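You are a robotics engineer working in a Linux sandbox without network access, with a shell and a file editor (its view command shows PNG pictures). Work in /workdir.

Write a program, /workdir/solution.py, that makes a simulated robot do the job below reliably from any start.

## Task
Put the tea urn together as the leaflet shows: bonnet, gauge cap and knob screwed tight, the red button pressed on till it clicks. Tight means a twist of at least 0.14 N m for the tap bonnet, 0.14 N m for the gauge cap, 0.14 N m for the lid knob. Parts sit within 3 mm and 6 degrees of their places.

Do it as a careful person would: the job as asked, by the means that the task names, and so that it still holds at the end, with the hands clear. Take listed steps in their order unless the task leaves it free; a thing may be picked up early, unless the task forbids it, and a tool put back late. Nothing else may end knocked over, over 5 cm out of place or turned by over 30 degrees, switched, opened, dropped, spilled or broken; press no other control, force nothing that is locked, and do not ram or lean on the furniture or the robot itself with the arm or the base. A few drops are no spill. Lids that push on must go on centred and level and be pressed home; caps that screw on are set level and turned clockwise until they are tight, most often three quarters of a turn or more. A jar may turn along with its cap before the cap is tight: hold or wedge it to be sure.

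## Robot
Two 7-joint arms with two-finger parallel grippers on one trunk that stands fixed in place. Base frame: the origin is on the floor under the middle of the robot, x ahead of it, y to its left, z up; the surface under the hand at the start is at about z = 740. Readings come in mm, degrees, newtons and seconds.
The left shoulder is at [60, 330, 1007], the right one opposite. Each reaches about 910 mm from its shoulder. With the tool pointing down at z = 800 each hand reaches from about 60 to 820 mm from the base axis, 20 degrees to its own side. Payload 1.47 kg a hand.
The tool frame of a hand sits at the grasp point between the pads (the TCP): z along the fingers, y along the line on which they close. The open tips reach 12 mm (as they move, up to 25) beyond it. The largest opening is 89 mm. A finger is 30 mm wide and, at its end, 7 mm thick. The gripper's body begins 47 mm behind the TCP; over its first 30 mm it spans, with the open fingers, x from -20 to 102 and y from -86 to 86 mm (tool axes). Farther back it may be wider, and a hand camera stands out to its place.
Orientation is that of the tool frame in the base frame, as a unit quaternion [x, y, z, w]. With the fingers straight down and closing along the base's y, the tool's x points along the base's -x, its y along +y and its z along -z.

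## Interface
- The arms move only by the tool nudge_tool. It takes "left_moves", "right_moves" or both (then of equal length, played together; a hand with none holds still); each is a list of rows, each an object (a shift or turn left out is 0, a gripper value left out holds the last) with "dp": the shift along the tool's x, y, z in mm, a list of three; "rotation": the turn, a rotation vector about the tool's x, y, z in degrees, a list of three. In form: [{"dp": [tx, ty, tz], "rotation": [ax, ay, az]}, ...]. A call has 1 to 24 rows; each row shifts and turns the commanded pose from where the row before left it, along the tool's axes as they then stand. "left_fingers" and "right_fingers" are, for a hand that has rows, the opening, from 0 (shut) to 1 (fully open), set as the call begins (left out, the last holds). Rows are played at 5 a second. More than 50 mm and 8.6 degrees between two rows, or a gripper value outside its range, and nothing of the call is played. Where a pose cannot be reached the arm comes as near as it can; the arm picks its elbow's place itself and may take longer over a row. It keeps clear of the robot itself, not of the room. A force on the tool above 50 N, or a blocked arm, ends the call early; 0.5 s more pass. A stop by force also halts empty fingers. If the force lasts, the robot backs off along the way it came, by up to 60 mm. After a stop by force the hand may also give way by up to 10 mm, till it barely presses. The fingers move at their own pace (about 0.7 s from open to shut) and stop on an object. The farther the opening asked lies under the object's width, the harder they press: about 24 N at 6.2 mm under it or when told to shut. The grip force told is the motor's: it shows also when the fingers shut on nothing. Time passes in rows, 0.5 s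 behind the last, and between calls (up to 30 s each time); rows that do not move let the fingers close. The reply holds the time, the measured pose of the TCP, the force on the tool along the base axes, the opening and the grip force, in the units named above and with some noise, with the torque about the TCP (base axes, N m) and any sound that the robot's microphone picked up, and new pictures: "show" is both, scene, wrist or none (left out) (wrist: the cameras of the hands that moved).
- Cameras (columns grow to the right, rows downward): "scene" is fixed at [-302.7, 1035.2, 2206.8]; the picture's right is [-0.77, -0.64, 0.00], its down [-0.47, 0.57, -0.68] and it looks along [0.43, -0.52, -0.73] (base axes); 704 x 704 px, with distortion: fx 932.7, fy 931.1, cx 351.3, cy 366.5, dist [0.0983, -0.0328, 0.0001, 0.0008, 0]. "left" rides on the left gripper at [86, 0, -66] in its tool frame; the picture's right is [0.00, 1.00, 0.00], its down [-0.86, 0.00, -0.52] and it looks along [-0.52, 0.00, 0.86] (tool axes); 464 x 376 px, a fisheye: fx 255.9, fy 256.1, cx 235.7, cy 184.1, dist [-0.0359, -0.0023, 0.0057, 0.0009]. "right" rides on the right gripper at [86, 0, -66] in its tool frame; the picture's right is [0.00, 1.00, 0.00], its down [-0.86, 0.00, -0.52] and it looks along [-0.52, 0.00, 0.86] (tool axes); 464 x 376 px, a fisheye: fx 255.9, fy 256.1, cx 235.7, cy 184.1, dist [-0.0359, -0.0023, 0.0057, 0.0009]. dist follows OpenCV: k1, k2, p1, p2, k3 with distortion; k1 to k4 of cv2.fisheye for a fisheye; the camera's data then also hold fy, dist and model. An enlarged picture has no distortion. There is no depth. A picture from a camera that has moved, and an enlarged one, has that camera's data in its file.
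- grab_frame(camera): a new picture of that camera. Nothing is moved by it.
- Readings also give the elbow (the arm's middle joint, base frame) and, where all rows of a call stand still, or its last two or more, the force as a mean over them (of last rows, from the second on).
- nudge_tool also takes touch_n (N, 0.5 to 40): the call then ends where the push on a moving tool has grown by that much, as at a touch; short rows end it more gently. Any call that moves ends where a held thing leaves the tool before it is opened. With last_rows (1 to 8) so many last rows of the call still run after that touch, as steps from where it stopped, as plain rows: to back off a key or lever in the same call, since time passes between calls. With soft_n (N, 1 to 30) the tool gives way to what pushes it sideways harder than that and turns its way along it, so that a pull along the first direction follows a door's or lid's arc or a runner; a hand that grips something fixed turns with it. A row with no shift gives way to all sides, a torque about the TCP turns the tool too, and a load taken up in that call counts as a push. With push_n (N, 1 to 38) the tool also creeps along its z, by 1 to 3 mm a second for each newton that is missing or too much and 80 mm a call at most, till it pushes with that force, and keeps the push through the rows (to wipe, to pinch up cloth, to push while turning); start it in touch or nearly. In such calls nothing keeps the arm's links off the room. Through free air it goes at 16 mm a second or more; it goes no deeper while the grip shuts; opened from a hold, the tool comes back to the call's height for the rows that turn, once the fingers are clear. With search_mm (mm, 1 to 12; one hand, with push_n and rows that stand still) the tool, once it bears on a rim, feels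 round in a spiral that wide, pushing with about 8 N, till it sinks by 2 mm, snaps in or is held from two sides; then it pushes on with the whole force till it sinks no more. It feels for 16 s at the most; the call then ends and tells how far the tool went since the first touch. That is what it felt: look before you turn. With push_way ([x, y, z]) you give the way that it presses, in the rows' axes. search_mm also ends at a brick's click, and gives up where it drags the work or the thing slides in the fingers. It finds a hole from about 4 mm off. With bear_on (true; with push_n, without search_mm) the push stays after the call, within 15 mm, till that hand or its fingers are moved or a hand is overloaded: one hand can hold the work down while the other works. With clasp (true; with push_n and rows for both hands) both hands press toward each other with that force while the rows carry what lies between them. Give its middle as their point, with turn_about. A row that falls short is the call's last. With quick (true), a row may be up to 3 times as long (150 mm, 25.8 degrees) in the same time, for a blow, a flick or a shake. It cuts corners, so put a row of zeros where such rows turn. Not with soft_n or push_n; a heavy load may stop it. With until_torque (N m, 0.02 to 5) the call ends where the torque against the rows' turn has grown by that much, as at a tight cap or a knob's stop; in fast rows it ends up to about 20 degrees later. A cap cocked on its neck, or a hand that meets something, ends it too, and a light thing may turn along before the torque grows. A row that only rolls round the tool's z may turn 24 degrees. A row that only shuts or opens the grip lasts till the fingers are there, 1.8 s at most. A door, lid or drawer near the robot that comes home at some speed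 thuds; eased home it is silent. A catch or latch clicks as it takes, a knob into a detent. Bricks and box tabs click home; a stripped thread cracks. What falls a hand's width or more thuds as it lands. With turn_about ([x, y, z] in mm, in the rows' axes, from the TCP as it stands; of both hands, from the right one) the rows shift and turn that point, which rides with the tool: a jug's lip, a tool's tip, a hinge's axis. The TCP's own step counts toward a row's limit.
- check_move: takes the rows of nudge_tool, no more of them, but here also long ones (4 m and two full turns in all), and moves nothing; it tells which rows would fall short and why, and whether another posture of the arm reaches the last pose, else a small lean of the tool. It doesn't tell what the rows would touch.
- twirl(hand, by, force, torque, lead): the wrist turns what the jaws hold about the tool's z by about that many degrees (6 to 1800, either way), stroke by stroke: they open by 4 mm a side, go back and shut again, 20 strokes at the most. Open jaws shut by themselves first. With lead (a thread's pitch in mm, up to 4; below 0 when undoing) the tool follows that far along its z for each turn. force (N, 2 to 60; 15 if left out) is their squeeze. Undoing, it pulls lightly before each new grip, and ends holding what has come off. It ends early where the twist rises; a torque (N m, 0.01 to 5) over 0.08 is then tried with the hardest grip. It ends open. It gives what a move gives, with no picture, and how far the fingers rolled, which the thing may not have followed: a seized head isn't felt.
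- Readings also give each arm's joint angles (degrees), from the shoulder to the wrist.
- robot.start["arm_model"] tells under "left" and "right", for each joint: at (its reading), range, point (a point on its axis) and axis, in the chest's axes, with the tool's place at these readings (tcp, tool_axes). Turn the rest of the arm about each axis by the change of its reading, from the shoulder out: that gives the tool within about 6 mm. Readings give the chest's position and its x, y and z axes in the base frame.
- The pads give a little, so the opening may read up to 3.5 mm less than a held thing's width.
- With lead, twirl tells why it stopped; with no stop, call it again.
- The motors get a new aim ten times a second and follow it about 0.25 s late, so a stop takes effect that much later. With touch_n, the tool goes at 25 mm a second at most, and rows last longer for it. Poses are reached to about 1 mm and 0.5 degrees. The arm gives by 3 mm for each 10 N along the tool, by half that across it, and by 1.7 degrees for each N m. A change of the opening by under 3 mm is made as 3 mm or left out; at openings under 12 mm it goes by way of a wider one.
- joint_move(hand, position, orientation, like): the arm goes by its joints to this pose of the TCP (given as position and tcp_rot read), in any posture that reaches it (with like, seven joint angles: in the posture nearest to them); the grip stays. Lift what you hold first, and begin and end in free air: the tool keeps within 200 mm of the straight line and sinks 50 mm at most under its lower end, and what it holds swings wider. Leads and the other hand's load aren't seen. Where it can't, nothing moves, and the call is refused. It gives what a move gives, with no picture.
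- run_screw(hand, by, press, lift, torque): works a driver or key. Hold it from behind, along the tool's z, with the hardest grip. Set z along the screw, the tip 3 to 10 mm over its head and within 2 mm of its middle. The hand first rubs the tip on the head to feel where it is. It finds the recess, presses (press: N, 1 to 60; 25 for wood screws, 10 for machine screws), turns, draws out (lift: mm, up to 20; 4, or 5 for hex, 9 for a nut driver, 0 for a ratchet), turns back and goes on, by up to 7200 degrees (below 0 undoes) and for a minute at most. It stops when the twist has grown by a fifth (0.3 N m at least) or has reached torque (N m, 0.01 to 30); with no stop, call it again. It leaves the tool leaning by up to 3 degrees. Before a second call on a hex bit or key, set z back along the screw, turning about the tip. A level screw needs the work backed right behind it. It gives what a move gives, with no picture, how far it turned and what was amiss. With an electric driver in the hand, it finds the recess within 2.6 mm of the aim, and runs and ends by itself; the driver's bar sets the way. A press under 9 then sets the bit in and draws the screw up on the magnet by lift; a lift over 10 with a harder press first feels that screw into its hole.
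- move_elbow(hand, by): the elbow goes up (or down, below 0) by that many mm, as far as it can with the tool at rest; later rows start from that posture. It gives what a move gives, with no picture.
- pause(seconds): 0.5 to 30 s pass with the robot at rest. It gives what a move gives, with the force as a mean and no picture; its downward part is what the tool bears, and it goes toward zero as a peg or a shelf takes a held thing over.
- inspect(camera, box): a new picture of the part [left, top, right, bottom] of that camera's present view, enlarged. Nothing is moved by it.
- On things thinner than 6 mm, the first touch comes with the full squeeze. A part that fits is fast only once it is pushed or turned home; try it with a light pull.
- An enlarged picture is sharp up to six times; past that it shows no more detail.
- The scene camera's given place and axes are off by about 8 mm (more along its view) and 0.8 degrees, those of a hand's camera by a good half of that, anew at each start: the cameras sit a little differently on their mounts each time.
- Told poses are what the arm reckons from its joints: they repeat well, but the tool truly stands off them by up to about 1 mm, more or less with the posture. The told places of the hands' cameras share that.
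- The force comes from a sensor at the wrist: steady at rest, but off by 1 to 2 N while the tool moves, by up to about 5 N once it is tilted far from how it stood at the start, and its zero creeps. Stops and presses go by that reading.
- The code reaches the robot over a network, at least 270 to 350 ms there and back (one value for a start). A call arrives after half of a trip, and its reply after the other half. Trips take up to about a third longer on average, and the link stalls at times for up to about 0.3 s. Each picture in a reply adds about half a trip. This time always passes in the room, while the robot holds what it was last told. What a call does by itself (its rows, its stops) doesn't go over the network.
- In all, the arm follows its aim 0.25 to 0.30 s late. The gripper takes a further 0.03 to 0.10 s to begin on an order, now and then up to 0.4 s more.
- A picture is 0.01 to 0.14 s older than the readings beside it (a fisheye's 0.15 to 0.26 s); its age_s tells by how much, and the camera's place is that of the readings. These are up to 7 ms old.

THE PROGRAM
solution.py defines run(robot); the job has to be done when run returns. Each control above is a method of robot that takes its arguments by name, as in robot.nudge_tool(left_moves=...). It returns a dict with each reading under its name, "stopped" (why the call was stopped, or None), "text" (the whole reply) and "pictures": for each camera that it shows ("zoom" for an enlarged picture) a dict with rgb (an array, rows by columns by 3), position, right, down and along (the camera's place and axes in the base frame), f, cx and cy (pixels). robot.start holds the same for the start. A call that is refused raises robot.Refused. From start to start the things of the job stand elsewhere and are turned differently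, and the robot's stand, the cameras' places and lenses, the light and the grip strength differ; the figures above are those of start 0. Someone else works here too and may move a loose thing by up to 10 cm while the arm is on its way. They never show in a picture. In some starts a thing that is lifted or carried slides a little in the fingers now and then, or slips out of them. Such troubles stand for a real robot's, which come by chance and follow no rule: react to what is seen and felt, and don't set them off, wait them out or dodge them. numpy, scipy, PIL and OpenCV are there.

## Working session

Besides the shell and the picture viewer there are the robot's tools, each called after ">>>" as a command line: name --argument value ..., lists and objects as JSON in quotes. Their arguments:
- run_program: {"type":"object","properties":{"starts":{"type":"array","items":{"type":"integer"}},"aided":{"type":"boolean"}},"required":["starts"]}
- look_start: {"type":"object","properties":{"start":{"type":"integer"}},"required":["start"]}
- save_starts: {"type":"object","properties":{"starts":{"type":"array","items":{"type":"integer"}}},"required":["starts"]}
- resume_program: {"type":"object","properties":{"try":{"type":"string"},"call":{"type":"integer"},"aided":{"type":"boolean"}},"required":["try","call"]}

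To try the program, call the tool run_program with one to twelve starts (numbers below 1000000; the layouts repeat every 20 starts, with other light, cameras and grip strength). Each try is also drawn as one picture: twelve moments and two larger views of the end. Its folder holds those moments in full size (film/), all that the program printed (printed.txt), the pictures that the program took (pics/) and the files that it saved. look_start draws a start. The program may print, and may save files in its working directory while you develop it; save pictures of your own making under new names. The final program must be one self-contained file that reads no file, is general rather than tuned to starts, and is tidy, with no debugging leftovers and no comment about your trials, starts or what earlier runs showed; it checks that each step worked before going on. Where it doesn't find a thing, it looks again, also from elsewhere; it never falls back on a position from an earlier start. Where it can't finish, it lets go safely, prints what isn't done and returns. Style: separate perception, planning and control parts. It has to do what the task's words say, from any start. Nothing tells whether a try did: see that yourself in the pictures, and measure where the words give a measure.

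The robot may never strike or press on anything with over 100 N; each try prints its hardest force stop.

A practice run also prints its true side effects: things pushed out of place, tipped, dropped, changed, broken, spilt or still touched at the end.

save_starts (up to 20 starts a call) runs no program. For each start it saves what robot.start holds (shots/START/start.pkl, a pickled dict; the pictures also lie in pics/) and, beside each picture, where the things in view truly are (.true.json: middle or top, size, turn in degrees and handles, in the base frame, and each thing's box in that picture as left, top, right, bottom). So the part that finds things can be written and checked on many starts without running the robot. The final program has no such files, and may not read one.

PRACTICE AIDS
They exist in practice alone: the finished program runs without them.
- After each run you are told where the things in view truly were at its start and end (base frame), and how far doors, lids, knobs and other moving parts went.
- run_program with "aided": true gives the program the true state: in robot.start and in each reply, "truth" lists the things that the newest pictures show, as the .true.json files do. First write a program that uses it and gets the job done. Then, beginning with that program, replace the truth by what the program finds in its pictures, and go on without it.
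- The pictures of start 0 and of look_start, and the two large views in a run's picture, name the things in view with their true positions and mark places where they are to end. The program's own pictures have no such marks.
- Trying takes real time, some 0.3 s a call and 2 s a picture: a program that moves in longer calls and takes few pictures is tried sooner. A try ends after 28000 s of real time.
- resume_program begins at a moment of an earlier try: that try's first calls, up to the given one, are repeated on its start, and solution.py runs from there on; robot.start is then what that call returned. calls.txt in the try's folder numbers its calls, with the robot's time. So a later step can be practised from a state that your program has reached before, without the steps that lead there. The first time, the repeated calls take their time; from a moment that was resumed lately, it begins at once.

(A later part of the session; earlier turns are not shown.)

```bash
cd /workdir && cat src/00_geometry.py src/10_models.py
```

```text
"""Puts the tea urn together in the leaflet's order.

Parts of this file: geometry, models, perception, planning, control, the job.
Units are mm, degrees, newtons and N m. A pose is a 4 x 4 matrix in the base frame.
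"""
import itertools
import math
from dataclasses import dataclass, field, replace
from functools import cached_property

import cv2
import numpy as np
from scipy.optimize import linear_sum_assignment
from scipy.spatial.transform import Rotation

# ======================================================================================
# Geometry
# ======================================================================================

UP = np.array([0.0, 0.0, 1.0])


def shift(x=0.0, y=0.0, z=0.0):
    pose = np.eye(4)
    pose[:3, 3] = x, y, z
    return pose


def turn(x=0.0, y=0.0, z=0.0):
    """The turn given by a rotation vector in degrees."""
    pose = np.eye(4)
    pose[:3, :3] = cv2.Rodrigues(np.radians([x, y, z]))[0]
    return pose


def nudge(values):
    """The pose of six values: a shift and a rotation vector."""
    return shift(*values[:3]) @ turn(*values[3:6])


def about(point, pose):
    """The same motion with this point for its origin."""
    return shift(*point) @ pose @ shift(*np.negative(point))


def inverse(pose):
    return np.linalg.inv(pose)


def apply(pose, points):
    return np.asarray(points, float) @ pose[:3, :3].T + pose[:3, 3]


def place_of(pose):
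    return pose[:3, 3].copy()


def rotation_of(pose):
    return np.degrees(Rotation.from_matrix(pose[:3, :3]).as_rotvec())


def yaw_of(pose):
    return math.degrees(math.atan2(pose[1, 0], pose[0, 0]))


def tilt_of(pose):
    return math.degrees(math.acos(np.clip(pose[2, 2], -1, 1)))


def wrap(angle, period=360.0):
    return (angle + period / 2) % period - period / 2


def norm(vector):
    return float(np.linalg.norm(vector))


def unit(vectors):
    return vectors / (np.linalg.norm(vectors, axis=-1, keepdims=True) + 1e-12)


def blend(first, second, share):
    """The pose that lies this share of the straight way from one pose to another."""
    pose = first @ turn(*(share * rotation_of(inverse(first) @ second)))
    pose[:3, 3] = (1 - share) * first[:3, 3] + share * second[:3, 3]
    return pose


def mismatch(first, second):
    """How far two poses are apart, a degree counting as a millimetre and a half."""
    return max(norm((first - second)[:3, 3]), 1.5 * norm(rotation_of(inverse(first) @ second)))


def line(first, last, step, swivel=8.0):
    """Poses along the straight way, at most a step and a swivel apart, the first left out."""
    count = math.ceil(max(norm((last - first)[:3, 3]) / step, norm(rotation_of(inverse(first) @ last)) / swivel, 1))
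    return [blend(first, last, (i + 1) / count) for i in range(count)]


def attitude(yaw, pitch=0.0):
    """Fingers down. At yaw 0 the camera is on the robot's side; pitch leans the hand to that side."""
    return turn(z=yaw) @ turn(y=180 - pitch)


@dataclass(frozen=True)
class Tube:
    """An upright cylinder, hollow if it has an inner radius."""
    outer: float
    low: float
    high: float
    inner: float = 0.0
    at: tuple = (0.0, 0.0)

    def distance(self, points):
        radius = np.hypot(points[..., 0] - self.at[0], points[..., 1] - self.at[1])
        across = np.maximum(radius - self.outer, self.inner - radius) if self.inner else radius - self.outer
        along = np.maximum(self.low - points[..., 2], points[..., 2] - self.high)
        return np.hypot(np.maximum(across, 0), np.maximum(along, 0)) + np.minimum(np.maximum(across, along), 0)

    def outline(self, eye):
        """Its two flanks, as an eye at this place sees them."""
        towards = eye[:2] - self.at
        lean = math.acos(min(1.0, self.outer / max(norm(towards), 1e-6)))
        angles = math.atan2(towards[1], towards[0]) + np.array([-lean, lean])
        sides = np.add(self.at, self.outer * np.stack([np.cos(angles), np.sin(angles)], axis=1))
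        return np.vstack([segment((*side, self.low), (*side, self.high)) for side in sides])

    def skin(self, step):
        return np.vstack([circle(self.outer, z, self.at, step)[:, :3] for z in spaced(self.low, self.high, step)])


@dataclass(frozen=True)
class Block:
    """A box given by its spans along x, y and z."""
    x: tuple
    y: tuple
    z: tuple

    def distance(self, points):
        spans = np.sort([self.x, self.y, self.z])
        beyond = np.maximum(spans[:, 0] - points, points - spans[:, 1])
        return np.linalg.norm(np.maximum(beyond, 0), axis=-1) + np.minimum(beyond.max(axis=-1), 0)

    def skin(self, step):
        points = np.array(list(itertools.product(*(spaced(*span, step) for span in (self.x, self.y, self.z)))))
        return points[self.distance(points) > -1e-6]


@dataclass(frozen=True)
class Puck:
    """An upright cylinder with rounded edges. One that is open below stands on something else."""
    outer: float
    low: float
    high: float
    rounding: float
    open_below: bool = False

    def distance(self, points):
        core = Tube(self.outer - self.rounding, self.low + self.rounding, self.high - self.rounding)
        return core.distance(points) - self.rounding

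    def skin(self, step):
        return Tube(self.outer, self.low, self.high).skin(step)

    def outline(self, eye):
        rows = circle(self.outer, (self.low + self.high) / 2)
        outward = rows[:, :3] * (1, 1, 0) / self.outer
        towards = eye - rows[:, :3]
        slope = np.arctan2(-(towards * outward).sum(axis=1), towards[:, 2])
        rows[:, :3] = outward * (self.outer - self.rounding * (1 - np.cos(slope)))[:, None]
        rows[:, 2] = np.where(slope > 0, self.high - self.rounding, self.low + self.rounding) + self.rounding * np.sin(slope)
        flanks = Tube(self.outer, self.low + self.rounding, self.high - self.rounding).outline(eye)
        return np.vstack([rows[slope > 0] if self.open_below else rows, flanks])


@dataclass(frozen=True)
class Ground:
    """Things of unknown height, given by each cell's distance from the ground that they cover."""
    gaps: np.ndarray
    corner: tuple
    step: float

    def distance(self, points):
        cells = ((points[:, :2] - self.corner) / self.step).astype(int)
        columns, rows = np.clip(cells, 0, np.array(self.gaps.shape[::-1]) - 1).T
        return self.gaps[rows, columns]


def spaced(first, last, step):
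    return np.linspace(first, last, math.ceil(abs(last - first) / step) + 1)


def circle(radius, z, at=(0.0, 0.0), step=None):
    """Edge points of a level circle, as rows of place and direction."""
    count = math.ceil(2 * math.pi * radius / step) if step else int(24 + radius)
    angle = np.arange(count) * 2 * math.pi / count
    cos, sin = np.cos(angle), np.sin(angle)
    return np.stack([at[0] + radius * cos, at[1] + radius * sin, 0 * cos + z, -sin, cos, 0 * cos], axis=1)


def segment(first, last):
    first, last = np.array(first, float), np.array(last, float)
    count = int(4 + norm(last - first) / 4)
    shares = np.linspace(0.1, 0.9, count)[:, None]
    return np.hstack([first + shares * (last - first), np.tile(unit(last - first), (count, 1))])


def rectangle(x, y, z):
    corners = [(x[0], y[0], z), (x[1], y[0], z), (x[1], y[1], z), (x[0], y[1], z)]
    return np.vstack([segment(corners[i - 1], corners[i]) for i in range(4)])


@dataclass(frozen=True)
class Shape:
    """Solids (they hide things and are kept clear of) and the edges that show in pictures.

    Pucks show their outlines, and the tubes listed as rounds their flanks, wherever the eye is.
    """
    solids: list
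    edges: list = ()
    rounds: list = ()

    def distance(self, points):
        return np.min([solid.distance(points) for solid in self.solids], axis=0)

    def skin(self, step=8.0):
        return np.vstack([solid.skin(step) for solid in self.solids])

    @cached_property
    def size(self):
        """How far it reaches from its origin."""
        return float(np.linalg.norm(self.skin(40), axis=1).max())

    def outline(self, eye):
        """The edge points that an eye at this place in the shape's frame would look for."""
        pucks = [solid for solid in self.solids if isinstance(solid, Puck)]
        return np.vstack([*self.edges, *(body.outline(eye) for body in (*pucks, *self.rounds))])

    def hides(self, points, eye):
        """Which points this shape hides from the eye, all in its own frame."""
        ways = unit(eye - points)
        ends = np.linalg.norm(eye - points, axis=1) - 5
        gone, hidden = np.full(len(points), 1.0), np.zeros(len(points), bool)
        for _ in range(40):
            clear = self.distance(points + gone[:, None] * ways)
            hidden |= (clear < -0.15) & (gone < ends)
            gone += np.maximum(clear, 0.7)
        return hidden


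# ======================================================================================
# Models: the urn, its parts and the hand
# ======================================================================================

TABLE = 740.0

# The urn's frame lies on the table under the middle of its body; the tap points along -x.
TAP, GAUGE, MIDDLE = (-140.0, 0.0), (0.0, -110.0), (0.0, 0.0)
TAP_TOP, GAUGE_TOP, SOCKET_TOP, RIM_TOP, LEDGE = 145.0, 256.0, 125.0, 251.0, 232.5


def both(span):
    return span, (-span[1], -span[0])


def mouth(outer, inner, top, depth, at=MIDDLE):
    wall = Tube(outer, top - depth, top, inner, at)
    return Shape([wall], [circle(outer, top, at), circle(inner, top, at)], [wall])


def hub_disc(radius, height):
    hub = Tube(9, 3, height, 5)
    return Shape([Tube(radius, 0, 3, 5), hub], [circle(radius, 3), circle(9, height), circle(5, height)], [hub])


PLATE = Shape([Block((-185, 85), (-80, 80), (0, 6))],
              [segment((-185, -80, z), (-185, 80, z)) for z in (0, 6)]
              + [segment((-185, y, 6), (-60, y, 6)) for y in (-80, 80)])
TAP_MOUTH = mouth(12.6, 9.9, TAP_TOP, 17, TAP)
GAUGE_MOUTH = mouth(10.5, 7.9, GAUGE_TOP, 16, GAUGE)
GAUGE_SOCKET = mouth(10.5, 7.9, SOCKET_TOP, 16, GAUGE)
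RIM = Shape([Tube(83.5, 228, RIM_TOP, 81), Tube(83.5, 228, LEDGE, 72)], [circle(83.5, RIM_TOP), circle(72, LEDGE)])
URN = Shape(
    [*PLATE.solids, *RIM.solids, Tube(75, 0, 110), Tube(75, 110, LEDGE, 72),
     Tube(12.6, 112, TAP_TOP, 9.9, TAP), Tube(6, 98, 112, 0, TAP), Block((-130, -70), (-7, 7), (116, 130)),
     Tube(10.5, 236, GAUGE_TOP, 7.9, GAUGE), Block((-5, 5), (-100, -82), (238, 247)),
     Tube(10.5, 103, SOCKET_TOP, 7.9, GAUGE), Block((-4, 4), (-100, -72), (110, 120))],
    [*PLATE.edges, *RIM.edges, *TAP_MOUTH.edges, *GAUGE_MOUTH.edges])

PAN = Shape(
    [Block((-37.4, 37.4), (-27.9, 27.9), (0, 3))]
    + [Block(x, (-27.9, 27.9), (0, 20)) for x in both((34.5, 37.4))]
    + [Block((-37.4, 37.4), y, (0, 20)) for y in both((25, 27.9))],
    [rectangle((-37.4, 37.4), (-27.9, 27.9), z) for z in (0, 20)] + [rectangle((-34.5, 34.5), (-25, 25), 20)])
GRID = Shape(
    [Block((-33.5, 33.5), (-24, 24), (11, 14))]
    + [Block((-33.5, 33.5), y, (0, 14)) for y in both((21, 24))]
    + [Block(x, (-8, 8), (14, 27)) for x in both((29.5, 33.5))],
    [rectangle((-33.5, 33.5), (-24, 24), 14)] + [rectangle(x, (-8, 8), 27) for x in both((29.5, 33.5))])
PLUNGER = Shape([Puck(8.2, 0, 12, 0.1), Puck(4.05, 11, 46, 1.4, open_below=True)])
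SPRING = Shape([Puck(7.05, 0.3, 12.5, 0.1)])
BONNET = Shape([Puck(16.9, 0, 16.3, 2)], [circle(4.7, 16.3)])
BUTTON = Shape([Puck(10.9, 0, 14, 1.6)])
GLASS = Shape([Tube(6, 0, 155, 3)], [circle(6, 155), circle(3.2, 155), circle(6, 0)], [Tube(6, 0, 155)])
HOLDER = Shape([Block((-25, 25), (-25, 25), (0, 35))], [rectangle((-25, 25), (-25, 25), 35)])
CAP = Shape([Puck(15, 0, 27.8, 1.3)])
STEM = Shape([Tube(25, 0, 5), Tube(13, 52, 55), Tube(4.5, 0, 118), Tube(3, 0, 122)],
             [circle(25, 5), circle(13, 55), circle(3, 122)], [Tube(4.5, 12, 52), Tube(4.5, 55, 118)])
BASKET = Shape([Tube(55, 0, 45, 53), Tube(55, 0, 3.5, 5)], [circle(55, 45), circle(4.9, 3.5), circle(55, 0)])
RING = Shape([Tube(79.5, 0, 10, 72)], [circle(radius, z) for radius in (72, 79.5) for z in (0, 10)])
LID = Shape([Tube(79.7, 0, 3), Tube(40, 0, 14), Tube(10, 0, 29), Tube(2.5, 0, 39)],
            [circle(79.7, 3), circle(10, 29), circle(2.5, 39)], [Tube(10, 19, 29), Tube(2.5, 29, 39)])
KNOB = Shape([Puck(18, 0, 22, 2)])

# The upper ends of fitted parts that others go over, in the parts' own frames.
PLUNGER_TIP = Shape([Puck(4.05, 28, 46, 1.4, open_below=True)])
STEM_TIP = Shape([Tube(4.5, 100, 118), Tube(3, 100, 122)], [circle(3, 122)], [Tube(4.5, 104, 118)])
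STUD = Shape(LID.solids[2:], LID.edges[1:], LID.rounds)


@dataclass(frozen=True)
class Gate:
    """Something that a part has to pass on its way down."""
    shape: Shape
    level: float                    # how high the part's foot is when the two meet
    place: tuple = (0.0, 0.0, 0.0)  # of the shape, in the urn's frame


@dataclass(frozen=True, eq=False)
class Part:
    """A part of the urn. Its frame lies in the middle of its foot."""
    name: str
    shape: Shape
    site: tuple            # where its foot belongs, in the urn's frame
    gates: tuple
    width: float           # what the pads take between them
    floor: float           # how far down on it the finger tips may reach
    pitches: tuple         # how far the hand may lean while it holds it
    grips: tuple = ((0.0, 0.0),)
    oblong: bool = False
    colour: str = None     # for telling it from things of like shape
    stands: float = 0.0    # height of its foot above the table while it waits
    drop: float = 0.0      # how far above its site the fingers have to let it go
    thread: float = 0.0    # how far it sinks as it is screwed on
    lead: float = 2.0      # how far it sinks with each turn
    push: float = 4.0      # how hard it is pressed down as it is tightened
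    aside: float = 0.0     # how far it is held aside so that it doesn't hide its gates

    @cached_property
    def skin(self):
        return self.shape.skin()

    @property
    def sign(self):
        """The shape that it is found by on the table."""
        return HOLDER if self.stands else self.shape

    @property
    def radius(self):
        return float(np.hypot(*self.skin[:, :2].T).max())

    @property
    def height(self):
        return float(self.skin[:, 2].max())

    @property
    def rest(self):
        """How high its foot is at the end of the way down."""
        return self.site[2] + self.drop + self.thread

    @property
    def hover(self):
        """Where it is held, from its site, while the hand looks at both."""
        foot = 290 if self.aside else self.gates[0].level + 12 + 0.4 * self.radius
        return np.array([-30.0 * self.oblong, 0, foot - self.site[2]])

    @property
    def entry(self):
        """From where the hand comes to that place: the pan and its grid go in under the tap."""
        return np.array([-32.0 * self.oblong, 0, 0])


PAN_SITE, PLUNGER_SITE, STEM_SITE, LID_SITE = (*TAP, 6), (*TAP, 122), (*MIDDLE, 110), (*MIDDLE, 242.7)
OVER_STEM, INTO_RIM = (Gate(STEM_TIP, 232, STEM_SITE),), (Gate(RIM, RIM_TOP),)
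LEANING, ANY_LEAN = (10, 18), (0, 12, 24)
PARTS = [
    Part("drip pan", PAN, PAN_SITE, (Gate(PLATE, 12),),
         width=56, floor=9, pitches=(32,), grips=((-29, 0),), oblong=True),
    Part("drip grid", GRID, (*TAP, 10), (Gate(PAN, 26, PAN_SITE),),
         width=16, floor=18.3, pitches=(28,), grips=((-31.5, 0),), oblong=True),
    Part("tap plunger", PLUNGER, PLUNGER_SITE, (Gate(TAP_MOUTH, TAP_TOP),),
         width=8, floor=30, pitches=LEANING),
    Part("tap spring", SPRING, (*TAP, 134), (Gate(PLUNGER_TIP, 168, PLUNGER_SITE),),
         width=14, floor=5, pitches=LEANING, drop=8),
    Part("tap bonnet", BONNET, (*TAP, 136), (Gate(PLUNGER_TIP, 156, PLUNGER_SITE), Gate(TAP_MOUTH, TAP_TOP)),
         width=34, floor=2.5, pitches=LEANING, colour="black", thread=6),
    Part("red tap button", BUTTON, (*TAP, 159), (Gate(PLUNGER_TIP, 168, PLUNGER_SITE),),
         width=22, floor=3, pitches=LEANING, colour="red"),
    Part("gauge tube", GLASS, (*GAUGE, 116), (Gate(GAUGE_MOUTH, GAUGE_TOP), Gate(GAUGE_SOCKET, SOCKET_TOP)),
         width=12, floor=141, pitches=(*ANY_LEAN, 36), stands=5, drop=3),
    Part("gauge cap", CAP, (*GAUGE, 248), (Gate(GAUGE_MOUTH, GAUGE_TOP + 0.4),),
         width=30, floor=12, pitches=ANY_LEAN, colour="blue", thread=6),
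    Part("pump stem", STEM, STEM_SITE, INTO_RIM,
         width=9, floor=100, pitches=ANY_LEAN),
    Part("leaf basket", BASKET, (*MIDDLE, 165), OVER_STEM,
         width=5, floor=34, pitches=(0,), grips=((0, 53), (0, -53)), drop=15, aside=60),
    Part("white filter disc", hub_disc(49, 32), (*MIDDLE, 169), OVER_STEM,
         width=18, floor=17, pitches=(0, 12), aside=55),
    Part("water spreader", hub_disc(57, 16), (*MIDDLE, 210), OVER_STEM,
         width=18, floor=5, pitches=(0, 12), aside=60),
    Part("sealing ring", RING, (*MIDDLE, LEDGE), INTO_RIM,
         width=9, floor=5, pitches=(0,), grips=((0, 75), (0, -75)), drop=15),
    Part("urn lid", LID, LID_SITE, INTO_RIM,
         width=20, floor=19, pitches=(0, 12), aside=35),
    Part("lid knob", KNOB, (*MIDDLE, 271.5), (Gate(STUD, 281.5, LID_SITE),),
         width=36, floor=5, pitches=ANY_LEAN, colour="black", thread=5, lead=1.25, push=14),
]
(DRIP_PAN, DRIP_GRID, TAP_PLUNGER, TAP_SPRING, TAP_BONNET, TAP_BUTTON, GAUGE_TUBE, GAUGE_CAP, PUMP_STEM,
 LEAF_BASKET, FILTER_DISC, SPREADER, SEALING_RING, URN_LID, LID_KNOB) = PARTS

# The robot's own stand, from the table's level under its middle, and an arm's base under its shoulder.
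PLATFORM = Shape([Block((-300, 155), (-700, 700), (-100, 0))])
ARM_BASE = Shape([Tube(85, 0, 340)])

CAMERA_PLACE = np.array([86.0, 0.0, -66.0])
FULL_OPENING = 88.8
PAD_HALF_WIDTH = 16.0


def tip_reach(gap):
    """How far the finger tips reach beyond the TCP: they swing on links 55 mm long."""
    return math.sqrt(55 ** 2 - (35.5 - (FULL_OPENING - gap) / 2) ** 2) - 30.0


def hand_shape(gap):
    """The gripper with its camera, in the tool frame."""
    tip, side = tip_reach(gap), gap / 2
    solids = [Block((-26, 26), (-51, 51), (-85, -47)), Block((-37, 37), (-51, 51), (-185, -85)),
              Block((-56, -32), (-17, 17), (-120, -83)), Block((90, 110), (-13, 13), (-100, -67)),
              Block((37, 90), (-13, 13), (-125, -80))]
    joint, knuckle = np.array([side + 11, tip - 47]), np.array([48 + 0.385 * gap, -44 - 0.34 * gap])
    solids += [Block((-16, 16), y, (tip - 41, tip)) for y in both((side, side + 7))]
    solids += [Block((-11, 11), y, (tip - 54, tip - 9)) for y in both((side, side + 14))]
    for share in np.linspace(0, 1, 4):
        y, z = joint + share * (knuckle - joint)
        solids += [Block((-10, 10), span, (z - 12, z + 7)) for span in both((y - 7, y + 7))]
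    return Shape(solids)
```

```bash
cd /workdir && cat src/20_perception.py
```

```text
# ======================================================================================
# Perception: fitting the models' edges to pictures
# ======================================================================================

def edge_field(image, floor):
    """The direction of the edge at each pixel, its angle doubled; about 1 long where the edge is clear."""
    dx, dy = (cv2.Sobel(image, cv2.CV_32F, *order, scale=1 / 8) for order in ((1, 0), (0, 1)))
    xx, yy, xy = ((a * b).sum(axis=2) for a, b in ((dx, dx), (dy, dy), (dx, dy)))
    return np.dstack([yy - xx, -2 * xy]) / (xx + yy + floor ** 2)[..., None]


def doubled(directions):
    """Directions in a plane, in the form in which an edge field holds them."""
    x, y = unit(directions).T
    return np.stack([x * x - y * y, 2 * x * y], axis=1)


class View:
    """One picture with its camera."""

    def __init__(self, picture, tool, mount, blockers=()):
        self.rgb = picture["rgb"]
        self.fisheye = picture.get("model") == "fisheye"
        self.focal = np.array([picture["f"], picture.get("fy", picture["f"])])
        self.centre = np.array([picture["cx"], picture["cy"]])
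        self.bend = picture.get("dist")
        self.told = shift(*apply(tool, CAMERA_PLACE))
        self.told[:3, :3] = Rotation.from_matrix(np.stack([picture[k] for k in ("right", "down", "along")], 1)).as_matrix()
        self.pose = self.told @ mount
        self.blockers = list(blockers)
        self.grain = 1.0 if self.fisheye else 1.6
        self.image = cv2.GaussianBlur(np.sqrt(self.rgb.astype(np.float32) * 255), (0, 0), 0.75 * self.grain)
        steps = np.linalg.norm(self.image[:, 1:] - self.image[:, :-1], axis=2)
        self.noise = max(float(np.percentile(steps, 35)), 0.3)

    def pixels(self, points):
        """Where points given in the camera's frame show."""
        if self.fisheye:
            off = np.hypot(points[..., 0], points[..., 1]) + 1e-9
            angle = np.arctan2(off, points[..., 2])
            flat = points[..., :2] * (angle * np.polyval([*self.bend[::-1], 1], angle ** 2) / off)[..., None]
        else:
            flat = points[..., :2] / np.maximum(points[..., 2:], 1.0)
        return flat * self.focal + self.centre

    def project(self, points):
        return self.pixels(apply(inverse(self.pose), points))

    def inside(self, pixels, margin=3):
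        height, width = self.rgb.shape[:2]
        within = (pixels > margin).all(-1) & (pixels < (width - 1 - margin, height - 1 - margin)).all(-1)
        return within & (np.linalg.norm(pixels - self.centre, axis=-1) < 250) if self.fisheye else within

    def tint(self):
        """Each pixel's brightness, redness and blueness, counted from those of the blue table."""
        red, green, blue = cv2.split(np.log(cv2.GaussianBlur(self.rgb.astype(np.float32), (0, 0), 1.0) + 4))
        tint = np.dstack([green, red - green, blue - green])
        return tint - np.median(tint[abs(blue - red - np.percentile(blue - red, 88)) < 0.08], axis=0)

    def clear(self):
        """One for the pixels in which no blocker shows, else zero."""
        mask = np.ones(self.rgb.shape[:2], np.float32)
        for shape, pose in self.blockers:
            for solid in shape.solids:
                points = apply(inverse(self.pose) @ pose, solid.skin(15))
                points = points[unit(points)[:, 2] > 0.3]
                if len(points):
                    cv2.fillConvexPoly(mask, cv2.convexHull(self.pixels(points).astype(np.int32)), 0)
        return cv2.erode(mask, np.ones((5, 5), np.uint8))

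    def edge_points(self, shape, pose):
        """The shape's edge points, in its own frame, that this view should show."""
        eye = apply(inverse(pose), place_of(self.pose))
        rows = shape.outline(eye)
        rows = rows[self.inside(self.project(apply(pose, rows[:, :3])))]
        for blocker, where in [(shape, pose), *self.blockers]:
            back = inverse(where)
            rows = rows[~blocker.hides(apply(back @ pose, rows[:, :3]), apply(back, place_of(self.pose)))]
        return rows

    def nearest_edges(self, pixels, normals, reach):
        """How far along each normal the best edge lies, and how far it stands out of the noise."""
        offsets = np.arange(-reach - 1, reach + 1.01, 0.5) * self.grain
        spots = (pixels[:, None] + normals[:, None] * offsets[:, None]).astype(np.float32)
        along = np.stack([-normals[:, 1], normals[:, 0]], 1)[:, None].astype(np.float32) * self.grain
        profile = sum(cv2.remap(self.image, spots + k * along, None, cv2.INTER_CUBIC, borderMode=cv2.BORDER_REPLICATE)
                      for k in (-1, 0, 1)) / 3
        slope = np.linalg.norm(profile[:, 2:] - profile[:, :-2], axis=2) / self.grain
        before, here, after, offsets = slope[:, :-2], slope[:, 1:-1], slope[:, 2:], offsets[2:-2]
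        merit = here * (here >= after) * (here > before) * np.exp(-0.5 * (offsets / (0.6 * reach * self.grain)) ** 2)
        best = np.arange(len(pixels)), merit.argmax(axis=1)
        fine = 0.25 * (before[best] - after[best]) / np.minimum(before[best] - 2 * here[best] + after[best], -1e-6)
        found = merit[best] > 0
        return (offsets[best[1]] / self.grain + fine) * found, here[best] * found / self.noise


@dataclass
class Fit:
    values: np.ndarray
    doubt: np.ndarray
    support: float


def fit_edges(sightings, model, spread, values, reaches):
    """Finds the values for which the shapes' edges lie on the edges in the pictures.

    Sightings are pairs of view and shape. model(values) sets the views' poses, if it has a say in
    them, and gives each shape's pose. The values are expected within their spread around zero.
    """
    def project(trial, ahead=0.0):
        return [view.project(apply(pose, rows[:, :3] + ahead * rows[:, 3:])) / view.grain
                for (view, _), pose, rows in zip(sightings, model(trial), edges)]

    for reach in reaches:
        edges = [view.edge_points(shape, pose) for (view, shape), pose in zip(sightings, model(values))]
        if sum(map(len, edges)) < 12:
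            return Fit(values, spread, 0.0)
        pixels = project(values)
        normals = [unit(ahead - here)[:, ::-1] * (1, -1) for here, ahead in zip(pixels, project(values, 0.1))]
        found = [view.nearest_edges(here * view.grain, normal, reach)
                 for (view, _), here, normal in zip(sightings, pixels, normals) if len(here)]
        offsets, strengths = (np.concatenate(column) for column in zip(*found))
        pixels, normals = np.vstack(pixels), np.vstack(normals)
        slopes = np.stack([((np.vstack(project(values + step)) - pixels) * normals).sum(1) / 0.01
                           for step in 0.01 * np.eye(len(values))], axis=1)
        trust = np.clip(strengths / 3 - 0.6, 0, 1)
        step = np.zeros(len(values))
        for _ in range(6):
            misses = offsets - slopes @ step
            weights = trust / (1 + (misses / (0.25 * reach)) ** 2) ** 2
            normal_matrix = slopes.T @ (slopes * weights[:, None]) + np.diag(spread ** -2)
            step = np.linalg.solve(normal_matrix, slopes.T @ (weights * offsets) - values / spread ** 2)
        values = values + step
    model(values)
    return Fit(values, np.sqrt(np.diag(np.linalg.inv(normal_matrix))), float(np.mean(trust * (abs(misses) < 0.9))))


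def scan(view, shape, model, spread):
    """Of a grid of values, the ones at which most of the shape's edges run along edges in the picture."""
    pose = model(0 * spread)
    rows = view.edge_points(shape, pose)
    if len(rows) < 12:
        return 0 * spread
    pixels = view.project(apply(pose, rows[:, :3]))
    ways = doubled(view.project(apply(pose, rows[:, :3] + 0.1 * rows[:, 3:])) - pixels)
    slopes = np.stack([view.project(apply(model(values), rows[:, :3])) - pixels for values in np.diag(spread)])
    sweeps = np.sqrt((slopes ** 2).sum(axis=2).mean(axis=1))
    step = 1.5 * view.grain
    while np.prod(2 * (3 * sweeps // step) + 1) > 9000:
        step *= 1.1
    grid = np.array(list(itertools.product(*(np.arange(-(3 * sweep // step), 3 * sweep // step + 1) * step / sweep
                                             for sweep in sweeps))))
    spots = (pixels + np.tensordot(grid, slopes, 1)).astype(np.float32)
    edges = cv2.GaussianBlur(edge_field(view.image, 3 * view.noise), (0, 0), step / 2)
    scores = (cv2.remap(edges, spots, None, cv2.INTER_LINEAR) * ways).sum(axis=2).mean(axis=1)
    return grid[np.argmax(scores / max(scores.max(), 1e-3) - 0.02 * (grid ** 2).sum(axis=1))] * spread


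def refine(views, shape, pose, spread, pivot=(0, 0, 0)):
    """Fits a shape's pose and tells the share of its edges that show.

    The spread tells how far it may shift along its own axes and turn about them, at the pivot.
    """
    free = np.flatnonzero(spread)
    spread = np.array(spread, float)[free]

    def moved(values):
        return pose @ about(pivot, nudge(np.eye(6)[free].T @ values))

    fit = fit_edges([(view, shape) for view in views], lambda values: [moved(values)] * len(views), spread,
                    scan(views[0], shape, moved, spread), (6, 4, 3, 2, 1.5))
    return moved(fit.values), fit.support


# Brightness, redness and blueness of surfaces, counted from the table's.
PALETTE = {"table": (0, 0, 0), "grey": (0.1, 0.2, -0.18), "black": (-0.6, 0.18, -0.15),
           "red": (-0.5, 1.1, -0.2), "blue": (-0.3, -0.3, 0.3), "green": (0, 0, -0.9)}


def likeness(tint, colour):
    """How sure it is that a tint is of this colour rather than of another one."""
    odds = {name: np.exp(-np.linalg.norm((tint - values) * (0.4, 1, 1), axis=-1) / 0.05) for name, values in PALETTE.items()}
    return odds[colour] / sum(odds.values())


class Chart:
    """Several views, laid onto level planes over a patch of the table."""

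    def __init__(self, views, low, high, step):
        self.views, self.step = views, step
        self.x, self.y = (np.arange(low[i], high[i], 4 * step)[:, None] + step * np.arange(4) for i in range(2))
        self.nodes = np.meshgrid(self.x.mean(axis=1), self.y.mean(axis=1))
        self.x, self.y = self.x.ravel(), self.y.ravel()
        self.clears, self.tints = [view.clear() for view in views], [view.tint() for view in views]
        self.planes = {}

    def laid(self, layers, height):
        """For each view, its layer on the plane at this height, and how well it sees each spot."""
        nodes = np.dstack([*self.nodes, np.full_like(self.nodes[0], TABLE + height)])
        for view, layer, clear in zip(self.views, layers, self.clears):
            pixels = view.project(nodes)
            near = view.inside(pixels, 6) * np.minimum(1, 450 / np.linalg.norm(nodes - place_of(view.pose), axis=2)) ** 3
            pixels, near = (cv2.resize(coarse.astype(np.float32), None, fx=4, fy=4) for coarse in (pixels, near))
            flat, seen = (cv2.remap(image, pixels, None, cv2.INTER_LINEAR) for image in (layer, clear))
            yield flat, (seen * near)[..., None]

    def edges(self, height):
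        if height not in self.planes:
            total, count = 0.0, 0.15
            for view, (flat, weight) in zip(self.views, self.laid([view.image for view in self.views], height)):
                total, count = total + weight * edge_field(flat, 4 * view.noise), count + weight
            self.planes[height] = total / count
        return self.planes[height]

    def mean(self, layers, height):
        laid = list(self.laid(layers, height))
        return sum(flat.reshape(*weight.shape[:2], -1) * weight for flat, weight in laid) / (sum(weight for _, weight in laid) + 0.02)

    @cached_property
    def bare(self):
        """Where at least one view shows the table itself."""
        return np.any([(np.linalg.norm(flat[..., 1:], axis=2) < 0.1) & (weight[..., 0] > 0.1)
                       for flat, weight in self.laid(self.tints, 0)], axis=0)

    def footprints(self, things, margin):
        """Where these things stand, with a margin round each."""
        mask = np.zeros(self.bare.shape, np.uint8)
        for shape, pose in things:
            cells = (apply(pose, shape.skin(15))[:, :2] - (self.x[0], self.y[0])) / self.step
            outline = cv2.convexHull(cells.astype(np.int32))
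            cv2.polylines(cv2.fillConvexPoly(mask, outline, 1), [outline], True, 1, int(2 * margin / self.step))
        return mask > 0

    def ground(self, covered):
        covered = covered.astype(np.uint8)
        outside, inside = (cv2.distanceTransform(mask, cv2.DIST_L2, 3) for mask in (1 - covered, covered))
        return Ground(np.minimum(outside - inside, 1000) * self.step, (self.x[0], self.y[0]), self.step)

    def unknown(self, things):
        """The ground that something other than these things covers, and the ground that is not on the table."""
        bare = cv2.morphologyEx(self.bare.astype(np.uint8), cv2.MORPH_OPEN, np.ones((15, 15), np.uint8))
        table = cv2.fillConvexPoly(0 * bare, cv2.convexHull(cv2.findNonZero(bare)), 1)
        covered = ((table > bare) & ~self.footprints(things, 25)).astype(np.uint8)
        return self.ground(cv2.morphologyEx(covered, cv2.MORPH_OPEN, np.ones((21, 21), np.uint8))), self.ground(1 - table)

    def gather(self, layer, offsets, weights):
        """For each spot, the weighted sum of the layer at these offsets from it."""
        cells = np.round(offsets[:, :2] / self.step).astype(int)
        half = abs(cells).max()
        kernel = np.zeros((2 * half + 1, 2 * half + 1), np.float32)
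        np.add.at(kernel, tuple((cells + half).T[::-1]), weights)
        return cv2.filter2D(layer.astype(np.float32), -1, kernel, borderType=cv2.BORDER_CONSTANT)

    def match(self, shape, yaw=0.0):
        """For each spot, how well the shape's level edges would fit if it stood there."""
        rows = shape.outline(500 * UP)
        rows = rows[(abs(rows[:, 5]) < 0.1) & ~shape.hides(rows[:, :3], 500 * UP)]
        places, ways = apply(turn(z=yaw), rows[:, :3]), doubled(apply(turn(z=yaw), rows[:, 3:])[:, :2])
        heights = np.round(places[:, 2])
        return sum(self.gather(self.edges(height)[..., i], places[heights == height], ways[heights == height, i])
                   for height in np.unique(heights) for i in range(2)) / len(rows)

    def spot(self, row, column):
        return shift(self.x[column], self.y[row], TABLE)

    def peaks(self, scores, count):
        """Rows and columns of the highest local peaks."""
        peaks = np.argwhere(scores >= cv2.dilate(scores, np.ones((15, 15), np.uint8)))
        return peaks[np.argsort(-scores[tuple(peaks.T)])[:count]]


def find_rim(views, low, high, step):
    """Where the urn stands, roughly, and how well its rim fits there."""
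    chart = Chart(views, low, high, step)
    scores = chart.match(RIM)
    return chart.spot(*chart.peaks(scores, 1)[0]), float(scores.max())


def rate_spots(chart, part):
    """For each spot, how well the part would fit there, and at which yaw."""
    yaws = np.arange(0, 180 if part.oblong else 90 if part.stands else 1, 6)
    matches = np.stack([chart.match(part.sign, yaw) for yaw in yaws])
    around = circle(np.hypot(*part.sign.skin()[:, :2].T).max() + 9, 0)
    scores = matches.max(axis=0) * np.minimum(1, 0.25 + chart.gather(chart.bare, around, 1 / len(around)))
    if part.colour:
        tint = cv2.GaussianBlur(chart.mean(chart.tints, 0.7 * part.height), (0, 0), 0.3 * part.radius / chart.step)
        scores *= 0.25 + 0.75 * likeness(tint, part.colour)
    elif part.sign.size < 20:   # too small for its edges alone: it also has to be a speck on the bare table
        specks = [(np.linalg.norm(tint[..., 1:], axis=2) > 0.07).astype(np.float32) for tint in chart.tints]
        speck = cv2.GaussianBlur(chart.mean(specks, part.height / 2), (0, 0), 0.4 * part.radius / chart.step)
        scores = np.sqrt(np.maximum(scores, 0) * speck) * (1 - chart.gather(speck, 1.15 * around, 1 / len(around))) ** 2
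    return scores.astype(np.float32), yaws[matches.argmax(axis=0)]


def share_out(chart, ratings):
    """Gives each part one of the likely spots, each spot once. Tells the pose of its sign and its score."""
    spots, reach = [], int(12 / chart.step)
    for peak in itertools.chain(*zip(*(chart.peaks(scores, 8) for scores, _ in ratings.values()))):
        if all(norm(peak - spot) > 2 * reach for spot in spots):
            spots.append(peak)

    def best_near(scores, spot):
        low = np.maximum(spot - reach, 0)
        window = scores[low[0]:spot[0] + reach + 1, low[1]:spot[1] + reach + 1]
        return tuple(low + np.unravel_index(window.argmax(), window.shape))

    merits = np.array([[scores[best_near(scores, spot)] for spot in spots] for scores, _ in ratings.values()])
    for index, choice in zip(*linear_sum_assignment(-merits ** 2)):
        part, (scores, yaws) = list(ratings.items())[index]
        cell = best_near(scores, spots[choice])
        yield part, chart.spot(*cell) @ turn(z=yaws[cell]), scores[cell]


def find_parts(chart, parts, known, misses):
    """The poses of those parts that show, the large ones being looked for first.

    Known things cover their ground. Misses are pairs of a part and a place where it turned out not to be.
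    """
    found, known = {}, list(known)
    for large, least in (True, 0.35), (False, 0.2):
        ratings = {part: rate_spots(chart, part) for part in parts if (part.sign.size > 40) == large}
        for part, (scores, _) in ratings.items():
            scores[chart.footprints(known, 8)] = 0
            scores[chart.footprints([(SPRING, pose) for missed, pose in misses if missed is part], 8)] *= 0.6
        for part, pose, score in share_out(chart, ratings) if ratings else ():
            log('spot', part.name, '%.2f' % score, place_of(pose)[:2])
            if score > least:
                found[part] = pose @ shift(z=part.stands)
                known.append((part.sign, pose))
    return found


def calibrate(views, urn):
    """How a camera sits on its mount, and where the urn stands, from views of the urn from all sides."""
    def model(values):
        for view in views:
            view.pose = view.told @ nudge(values[:6])
        return [urn @ nudge([*values[6:8], 0, 0, 0, values[8]])] * len(views)

    spread = np.array([6, 6, 6, 0.6, 0.6, 0.6, 20, 20, 2])
    model(0 * spread)
    misses = [place_of(inverse(urn) @ find_rim([view], place_of(urn) - 140, place_of(urn) + 140, 2.0)[0])[:2] for view in views]
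    slopes = [np.hstack([-(inverse(urn) @ view.told)[:2, :3], np.zeros((2, 3)), np.eye(2, 3)]) for view in views]
    first = np.linalg.lstsq(np.vstack(slopes), np.concatenate(misses), rcond=0.05)[0]
    fit = fit_edges([(view, URN) for view in views], model, spread, first, (14, 12, 10, 8, 6, 4, 3, 2, 1.5, 1.5))
    return nudge(fit.values[:6]), model(fit.values)[0], fit.support
```

```bash
cd /workdir && cat src/30_planning.py
```

```text
# ======================================================================================
# Planning: postures, clearance and grasps
# ======================================================================================

SAFE = 22.0   # a grasp that costs more than this is near the end of the arm's reach or near other things


class Arm:
    """The kinematics of one arm, always with the elbow straight up."""

    def __init__(self, start, side):
        model = start["arm_model"][side]
        chest = shift(*start["chest position"])
        chest[:3, :3] = np.array(start["chest axes"], float).T
        self.sign = 1 if side == "left" else -1
        self.home, self.limits = np.array(model["at"]), np.array(model["range"])
        self.points, self.axes = apply(chest, model["point"]), unit(np.array(model["axis"]) @ chest[:3, :3].T)
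        self.tool = shift(*apply(chest, model["tcp"]))
        self.tool[:3, :3] = Rotation.from_matrix(chest[:3, :3] @ np.array(model["tool_axes"]).T).as_matrix()
        self.shoulder = self.points[0]

    def forward(self, joints):
        """The tool's pose, and a point on each joint's axis with that axis."""
        turns = Rotation.from_rotvec(self.axes * np.radians(joints - self.home)[:, None]).as_matrix()
        chain, points, axes = np.eye(4), np.empty((7, 3)), np.empty((7, 3))
        for i, (point, axis, link) in enumerate(zip(self.points, self.axes, turns)):
            points[i], axes[i] = chain[:3, :3] @ point + chain[:3, 3], chain[:3, :3] @ axis
            chain[:3, 3] += chain[:3, :3] @ (point - link @ point)
            chain[:3, :3] = chain[:3, :3] @ link
        return chain @ self.tool, points, axes

    def bearing(self, point):
        return math.degrees(math.atan2(point[1] - self.shoulder[1], point[0] - self.shoulder[0]))

    def solve(self, pose, margin=4.0):
        """Joint angles for this pose of the tool, or None where it is out of reach or near a limit."""
        free = [0, 1, 3, 4, 5, 6]
        joints = np.array([-self.sign * self.bearing(place_of(pose)), 5, 0, 95, 0, 85, 0.0])
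        tool, _, axes = self.forward(joints)
        joints[6] = math.degrees(math.atan2(np.cross(tool[:3, 0], pose[:3, 0]) @ axes[6], tool[:3, 0] @ pose[:3, 0]))
        for _ in range(25):
            tool, points, axes = self.forward(joints)
            miss = np.r_[(pose - tool)[:3, 3] / 300, cv2.Rodrigues(pose[:3, :3] @ tool[:3, :3].T)[0].ravel()]
            if norm(miss) < 1e-3:
                joints[6] = wrap(joints[6])
                spare = np.minimum(joints - self.limits[:, 0], self.limits[:, 1] - joints)
                return joints if spare.min() > margin and joints[3] > 24 + margin else None
            slopes = np.vstack([np.cross(axes, tool[:3, 3] - points).T / 300, axes.T])[:, free]
            step = np.degrees(np.linalg.solve(slopes.T @ slopes + 1e-3 * np.eye(6), slopes.T @ miss))
            joints[free] += step * min(1.0, 30 / abs(step).max())
        return None

    def forearm(self, joints):
        """Middles of balls that cover the arm from the elbow to the gripper. The wrist sits in a fork on its outer side."""
        tool, points, axes = self.forward(joints)
        wrist, fork = points[5], 55 * self.sign * axes[5]
        back = axes[4] * np.sign(axes[4] @ (points[3] - wrist))
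        corners = [points[3], wrist + 290 * back, wrist + 210 * back, wrist + 130 * back, wrist + 60 * back + fork,
                   wrist + fork, wrist - 0.15 * fork, *apply(tool, [(0, 0, -285), (0, 0, -215)])]
        return np.vstack([np.linspace(first, last, 3) for first, last in zip(corners, corners[1:])])

    def strain(self, joints):
        """Grows as the arm comes near full stretch or the end of a joint's range, or folds onto its shoulder."""
        spare = np.minimum(joints - self.limits[:, 0], self.limits[:, 1] - joints)
        folded = joints[3] > 162 and abs(joints[4]) > 70
        return float(np.sum(np.maximum(0, 1 - spare / 30) ** 2) * 10 + max(0.0, 55 - joints[3]) / 2
                     + abs(joints[4]) / 15 + 40 * folded)


@dataclass
class Room:
    """What is known to stand where."""
    stand: list                                 # shapes and poses of the robot's own fixed parts
    urn: np.ndarray = None
    holder: np.ndarray = None
    loose: dict = field(default_factory=dict)   # part: pose
    fitted: list = field(default_factory=list)
    clutter: Ground = None                      # things that are no part of the job
    brink: Ground = None                        # the table's edges

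    def site(self, part):
        return self.urn @ shift(*part.site)

    def ceiling(self):
        """Above this height the air is free everywhere."""
        return TABLE + 25 + max([270] + [part.site[2] + part.height for part in self.fitted])

    def fixed(self):
        """Shapes and poses of the urn, of the parts in it, and of the tube's holder."""
        things = [(URN, self.urn), (HOLDER, self.holder), *((part.shape, self.site(part)) for part in self.fitted)]
        return [(shape, pose) for shape, pose in things if pose is not None]

    def things(self, but=None):
        return self.fixed() + [(part.shape, pose) for part, pose in self.loose.items() if part is not but]

    def around(self, point, but=None):
        """The things that may hide this point from a hand's camera."""
        return [(shape, pose) for shape, pose in self.things(but) if norm((place_of(pose) - point)[:2]) < shape.size + 80]

    def crowding(self, points):
        """Grows as these points come near the clutter."""
        low = points[points[:, 2] < TABLE + 290]
        gaps = self.clutter.distance(low) + 0.22 * (low[:, 2] - TABLE)
        return (max(0.0, 45 - gaps.min(initial=45)) / 10) ** 2


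def clearance(things, points, enough):
    """How far these points stay from the things; it tells no more than enough."""
    for shape, pose in things:
        near = points[np.linalg.norm(points - pose[:3, 3], axis=1) < shape.size + enough]
        if len(near):
            enough = min(enough, shape.distance(apply(inverse(pose), near)).min())
    return enough


def leeway(arm, room, joints, points, but):
    """How far the forearm and these points of the hand stay from all known things."""
    things = room.things(but)
    return min(clearance(things + room.stand, points, 30.0), clearance(things, arm.forearm(joints), 80.0) - 50)


@dataclass
class Plan:
    """How one hand takes a part and where it lets it go."""
    side: str
    in_part: np.ndarray
    grasp: np.ndarray
    release: np.ndarray
    risk: float              # the cost of taking the part
    cost: float
    spot: np.ndarray = None  # where the part is set down on the table, if it can't go to its site at once


def grasp_in_part(part, grip, pitch):
    """The tool's pose in the part's frame. A leaning hand holds it nearer the pads' lower corner."""
    pad = np.clip(pitch / 2.5, -12, 12)
    height = part.floor + (PAD_HALF_WIDTH - 2 - abs(pad)) * math.sin(math.radians(abs(pitch)))
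    return shift(*grip, height) @ attitude(0, pitch) @ shift(-pad, 0, -tip_reach(part.width))


def opening_for(part):
    return min(FULL_OPENING, part.width + 20)


def look_height(part):
    """How far above its grasp the hand stops to look at a part."""
    return part.height - part.floor + 22 + 0.6 * part.radius


def hover_pose(part, tool):
    """Where the hand holds a part to look at it and its gates, given the tool's pose with the part at its site."""
    away = unit(-tool[:3, 0] * (1, 1, 0))
    return shift(*(part.hover + part.aside * away)) @ tool


def pose_cost(arm, room, tools, skin, part, margin):
    """The cost of the hand's way through these poses, the lowest first, or None if it can't be done."""
    postures = [arm.solve(tool) for tool in (tools[0], tools[-1])]
    if any(joints is None for joints in postures) or abs(postures[0][6] - postures[1][6]) > 90:
        return None
    points = np.vstack([apply(tool, skin) for tool in tools])
    clear = leeway(arm, room, postures[0], points, part)
    if clear < margin:
        return None
    crowding = room.crowding(points) + room.crowding(arm.forearm(postures[0]) - 50 * UP)
    return max(map(arm.strain, postures)) + 60 / clear + abs(postures[0][6]) / 60 + crowding


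def cheapest(arm, room, part, in_part, ways, skin, margin):
    """Cost and first pose of the best of these ways from which the hand can also rise with the part."""
    costs = [(pose_cost(arm, room, tools, skin, part, margin), tools) for tools in ways]
    body = np.vstack([skin, apply(inverse(in_part), part.skin)])
    for cost, tools in sorted((pair for pair in costs if pair[0] is not None), key=lambda pair: pair[0]):
        if way_up(arm, room, tools[-1], body, part):
            return cost, tools[0]
    return None, None


def plan_release(arm, room, part, in_part):
    """The best pose of the tool with the part at its site."""
    skin = hand_shape(part.width + 8).skin(12)
    if part.oblong:
        yaws = [0]
    elif part.site[:2] == TAP:
        yaws = [arm.sign * yaw for yaw in (10, 25, 40)]
    else:
        yaws = range(0, 360, 20)
    tools = [room.site(part) @ turn(z=yaw) @ in_part for yaw in yaws]
    ways = [[shift(z=part.drop) @ tool, shift(*(part.hover + part.drop * UP) / 2) @ tool, shift(*part.hover) @ tool,
             hover_pose(part, tool)] for tool in tools]
    return cheapest(arm, room, part, in_part, ways, skin[skin[:, 2] < -20], 0.5)


def plan_pick(arm, room, part, in_part, pose, step=15):
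    """The best pose of the tool on the part where it stands at this pose."""
    skin = hand_shape(opening_for(part)).skin(12)
    tools = [pose @ turn(z=yaw) @ in_part for yaw in range(0, 360, 180 if part.oblong else step)]
    ways = [[shift(z=rise) @ tool for rise in np.linspace(0, look_height(part) + 5, 3)] for tool in tools]
    return cheapest(arm, room, part, in_part, ways, skin, 4.0)


def grasps(arms, part, pose, pitches):
    """Each hand that is near enough, with each way of holding the part and the cost of choosing these."""
    for (side, arm), pitch, grip in itertools.product(arms.items(), pitches, part.grips):
        beyond = -arm.sign * pose[1, 3]
        if beyond < 230 and norm(place_of(pose) - arm.shoulder) < 950:
            yield side, grasp_in_part(part, grip, pitch), abs(pitch) / 3 + max(0.0, beyond) / 15


def plan_direct(arms, room, part, pose):
    """Ways to bring a part from this pose to its site, the best first."""
    plans = []
    for side, in_part, cost in grasps(arms, part, pose, part.pitches):
        risk, grasp = plan_pick(arms[side], room, part, in_part, pose)
        more, release = (None, None) if grasp is None else plan_release(arms[side], room, part, in_part)
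        if release is not None:
            plans.append(Plan(side, in_part, grasp, release, risk, risk + cost + more))
    return sorted(plans, key=lambda plan: plan.cost)


def free_spots(room, part):
    """Poses on the open table at which a part could be set down, the handiest first."""
    places = np.array(list(itertools.product(range(300, 700, 60), range(-480, 481, 60), [TABLE])))
    places = places[np.minimum(room.clutter.distance(places) - 40, room.brink.distance(places)) > part.radius + 20]
    things = room.things(part) + [(URN, room.urn @ shift(z=-200))]
    spare = np.array([clearance(things, place + np.outer((3, 40), UP), part.radius + 90) - part.radius for place in places])
    order = np.argsort(0.15 * abs(places[:, 1]) + 0.15 * abs(places[:, 0] - 450) - spare)
    return [shift(*place) @ turn(z=yaw) for place in places[order][spare[order] > 25][:12]
            for yaw in ((45, 90, 135) if part.oblong else (0,))]


def plan_relay(arms, room, part):
    """Ways to set a part down where a hand can take it well, the best first."""
    pose, picks, plans = room.loose[part], [], []
    for side, in_part, cost in grasps(arms, part, pose, (0, 12, 24, 36, -12, -24, -36)):
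        risk, grasp = plan_pick(arms[side], room, part, in_part, pose, 10)
        if grasp is not None:
            picks.append(Plan(side, in_part, grasp, None, risk, risk + cost))
    for spot in free_spots(room, part) if picks else ():
        if not any(plan.risk < SAFE for plan in plan_direct(arms, room, part, spot)):
            continue
        for pick in picks:
            more, release = plan_pick(arms[pick.side], room, part, pick.in_part, spot)
            if release is not None and more < SAFE:
                plans.append(replace(pick, release=release, spot=spot, cost=pick.cost + more))
        if plans:
            break
    return sorted(plans, key=lambda plan: plan.cost)


def plan_part(arms, room, part):
    """Ways to go on with a part, the best first. One that is awkward to take is first set down elsewhere."""
    plans = plan_direct(arms, room, part, room.loose[part])
    if not part.stands and not any(plan.risk < SAFE for plan in plans):
        relays = plan_relay(arms, room, part)
        plans = sorted(plans + relays, key=lambda plan: plan.risk + (8 if plan.spot is not None else 0))
    return plans


def plan_stroke(arm, room, part, tool, axis):
    """The angles, from this pose, between which the hand can turn about a part that it screws on."""
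    skin = hand_shape(part.width + 10).skin(12)
    skin = skin[skin[:, 2] < -20]

    def limit(step):
        angle, joints = 0, arm.solve(tool)
        while joints is not None and abs(angle) < 330:
            pose = shift(z=-part.thread) @ about(axis, turn(z=angle + step)) @ tool
            ahead = arm.solve(pose)
            if ahead is None or abs(ahead - joints).max() > 20 or abs(ahead[6]) > max(165, abs(joints[6])):
                break
            if leeway(arm, room, ahead, apply(pose, skin), part) < 3:
                break
            angle, joints = angle + step, ahead
        return angle

    return limit(5), limit(-5)


def foot_pose(facing, point, height, fulcrum=None):
    """A part's pose with its foot at this height over a point: upright, or on the line to a fulcrum."""
    pose = shift(*point[:2], TABLE + height) @ turn(z=facing)
    if fulcrum is None:
        return pose
    lean = turn(*np.degrees(np.cross(UP, unit(fulcrum - point))))
    return about(point, lean) @ pose


def descent(first, last, marks):
    """Heights on the way down: in short steps near the marks, where a touch is likely."""
    heights = [first]
    while heights[-1] > last:
        near = any(-3 < heights[-1] - mark < 8 for mark in marks)
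        heights.append(max(last, heights[-1] - (1.0 if near else 4.0)))
    return heights


# Where to try when a part comes down on an edge. Pictures are least sure along x, the way to the camera.
PECKS = [(0, 0), (1, 0), (-1, 0), (0.5, 0.9), (-0.5, -0.9), (2, 0), (-2, 0), (-0.5, 0.9), (0.5, -0.9),
         (1.5, 0.9), (-1.5, -0.9), (1.5, -0.9), (-1.5, 0.9), (0, 1.8), (0, -1.8)]


def way_up(arm, room, pose, body, but=None):
    """Poses from this one to above the ceiling: straight up, and sideways where the arm's reach ends."""
    way = [pose]
    need = room.ceiling() - apply(pose, body)[:, 2].min()
    if need <= 0:
        return way
    if arm.solve(shift(z=need) @ pose, 1.0) is not None:
        return [pose, shift(z=need) @ pose]
    rises = np.diff(spaced(0, need, 30))
    for rise in rises:
        choices = []
        for aside in 0, 15, 30, 50:
            for row in circle(aside, rise, step=aside / 2)[:, :3] if aside else [rise * UP]:
                trial = shift(*row) @ way[-1]
                joints = arm.solve(trial, 1.0)
                if joints is not None:
                    points = np.vstack([apply(blend(way[-1], trial, share), body) for share in (0.5, 1)])
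                    choices.append((leeway(arm, room, joints, points, but) - room.crowding(points), trial))
            if choices and max(clear for clear, _ in choices) > 8:
                break
        else:
            return None
        way.append(max(choices, key=lambda choice: choice[0] + arm.solve(choice[1], 1.0)[3] / 2)[1])
    return way


def way_across(arm, room, first, last, body, depth=0):
    """Joint moves between two poses above the ceiling, with stops where one move would stray."""
    start, end = arm.solve(first, 1.0), arm.solve(last, 1.0)
    if start is not None and end is not None and depth < 2:
        poses = [arm.forward(joints)[0] for joints in np.linspace(start, end, 9)]
        sag = room.ceiling() - min(apply(pose, body)[:, 2].min() for pose in poses)
        if sag > 10 or norm((poses[4] - blend(first, last, 0.5))[:3, 3]) > 120:
            halfway = way_up(arm, room, poses[4], body)
            if halfway:
                return (way_across(arm, room, first, halfway[-1], body, depth + 1)
                        + way_across(arm, room, halfway[-1], last, body, depth + 1))
    return [(last, end)]


def plan_route(arm, room, here, goal, body):
    """The way to a goal: poses up to the free air, joint moves across it, and poses down again."""
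    up, down = way_up(arm, room, here, body), way_up(arm, room, goal, body)
    if up is None or down is None or arm.solve(goal, 1.0) is None:
        return None
    across = way_across(arm, room, up[-1], down[-1], body) if mismatch(up[-1], down[-1]) > 0.1 else []
    return up[1:], across, down[-2::-1]


def within_reach(arm, pose):
    """This pose, drawn towards the shoulder as far as the arm needs it to be."""
    inward = unit((arm.shoulder - place_of(pose)) * (1, 1, 0))
    trials = (shift(*(way * inward)) @ pose for way in range(0, 200, 15))
    return next((trial for trial in trials if arm.solve(trial) is not None), None)
```

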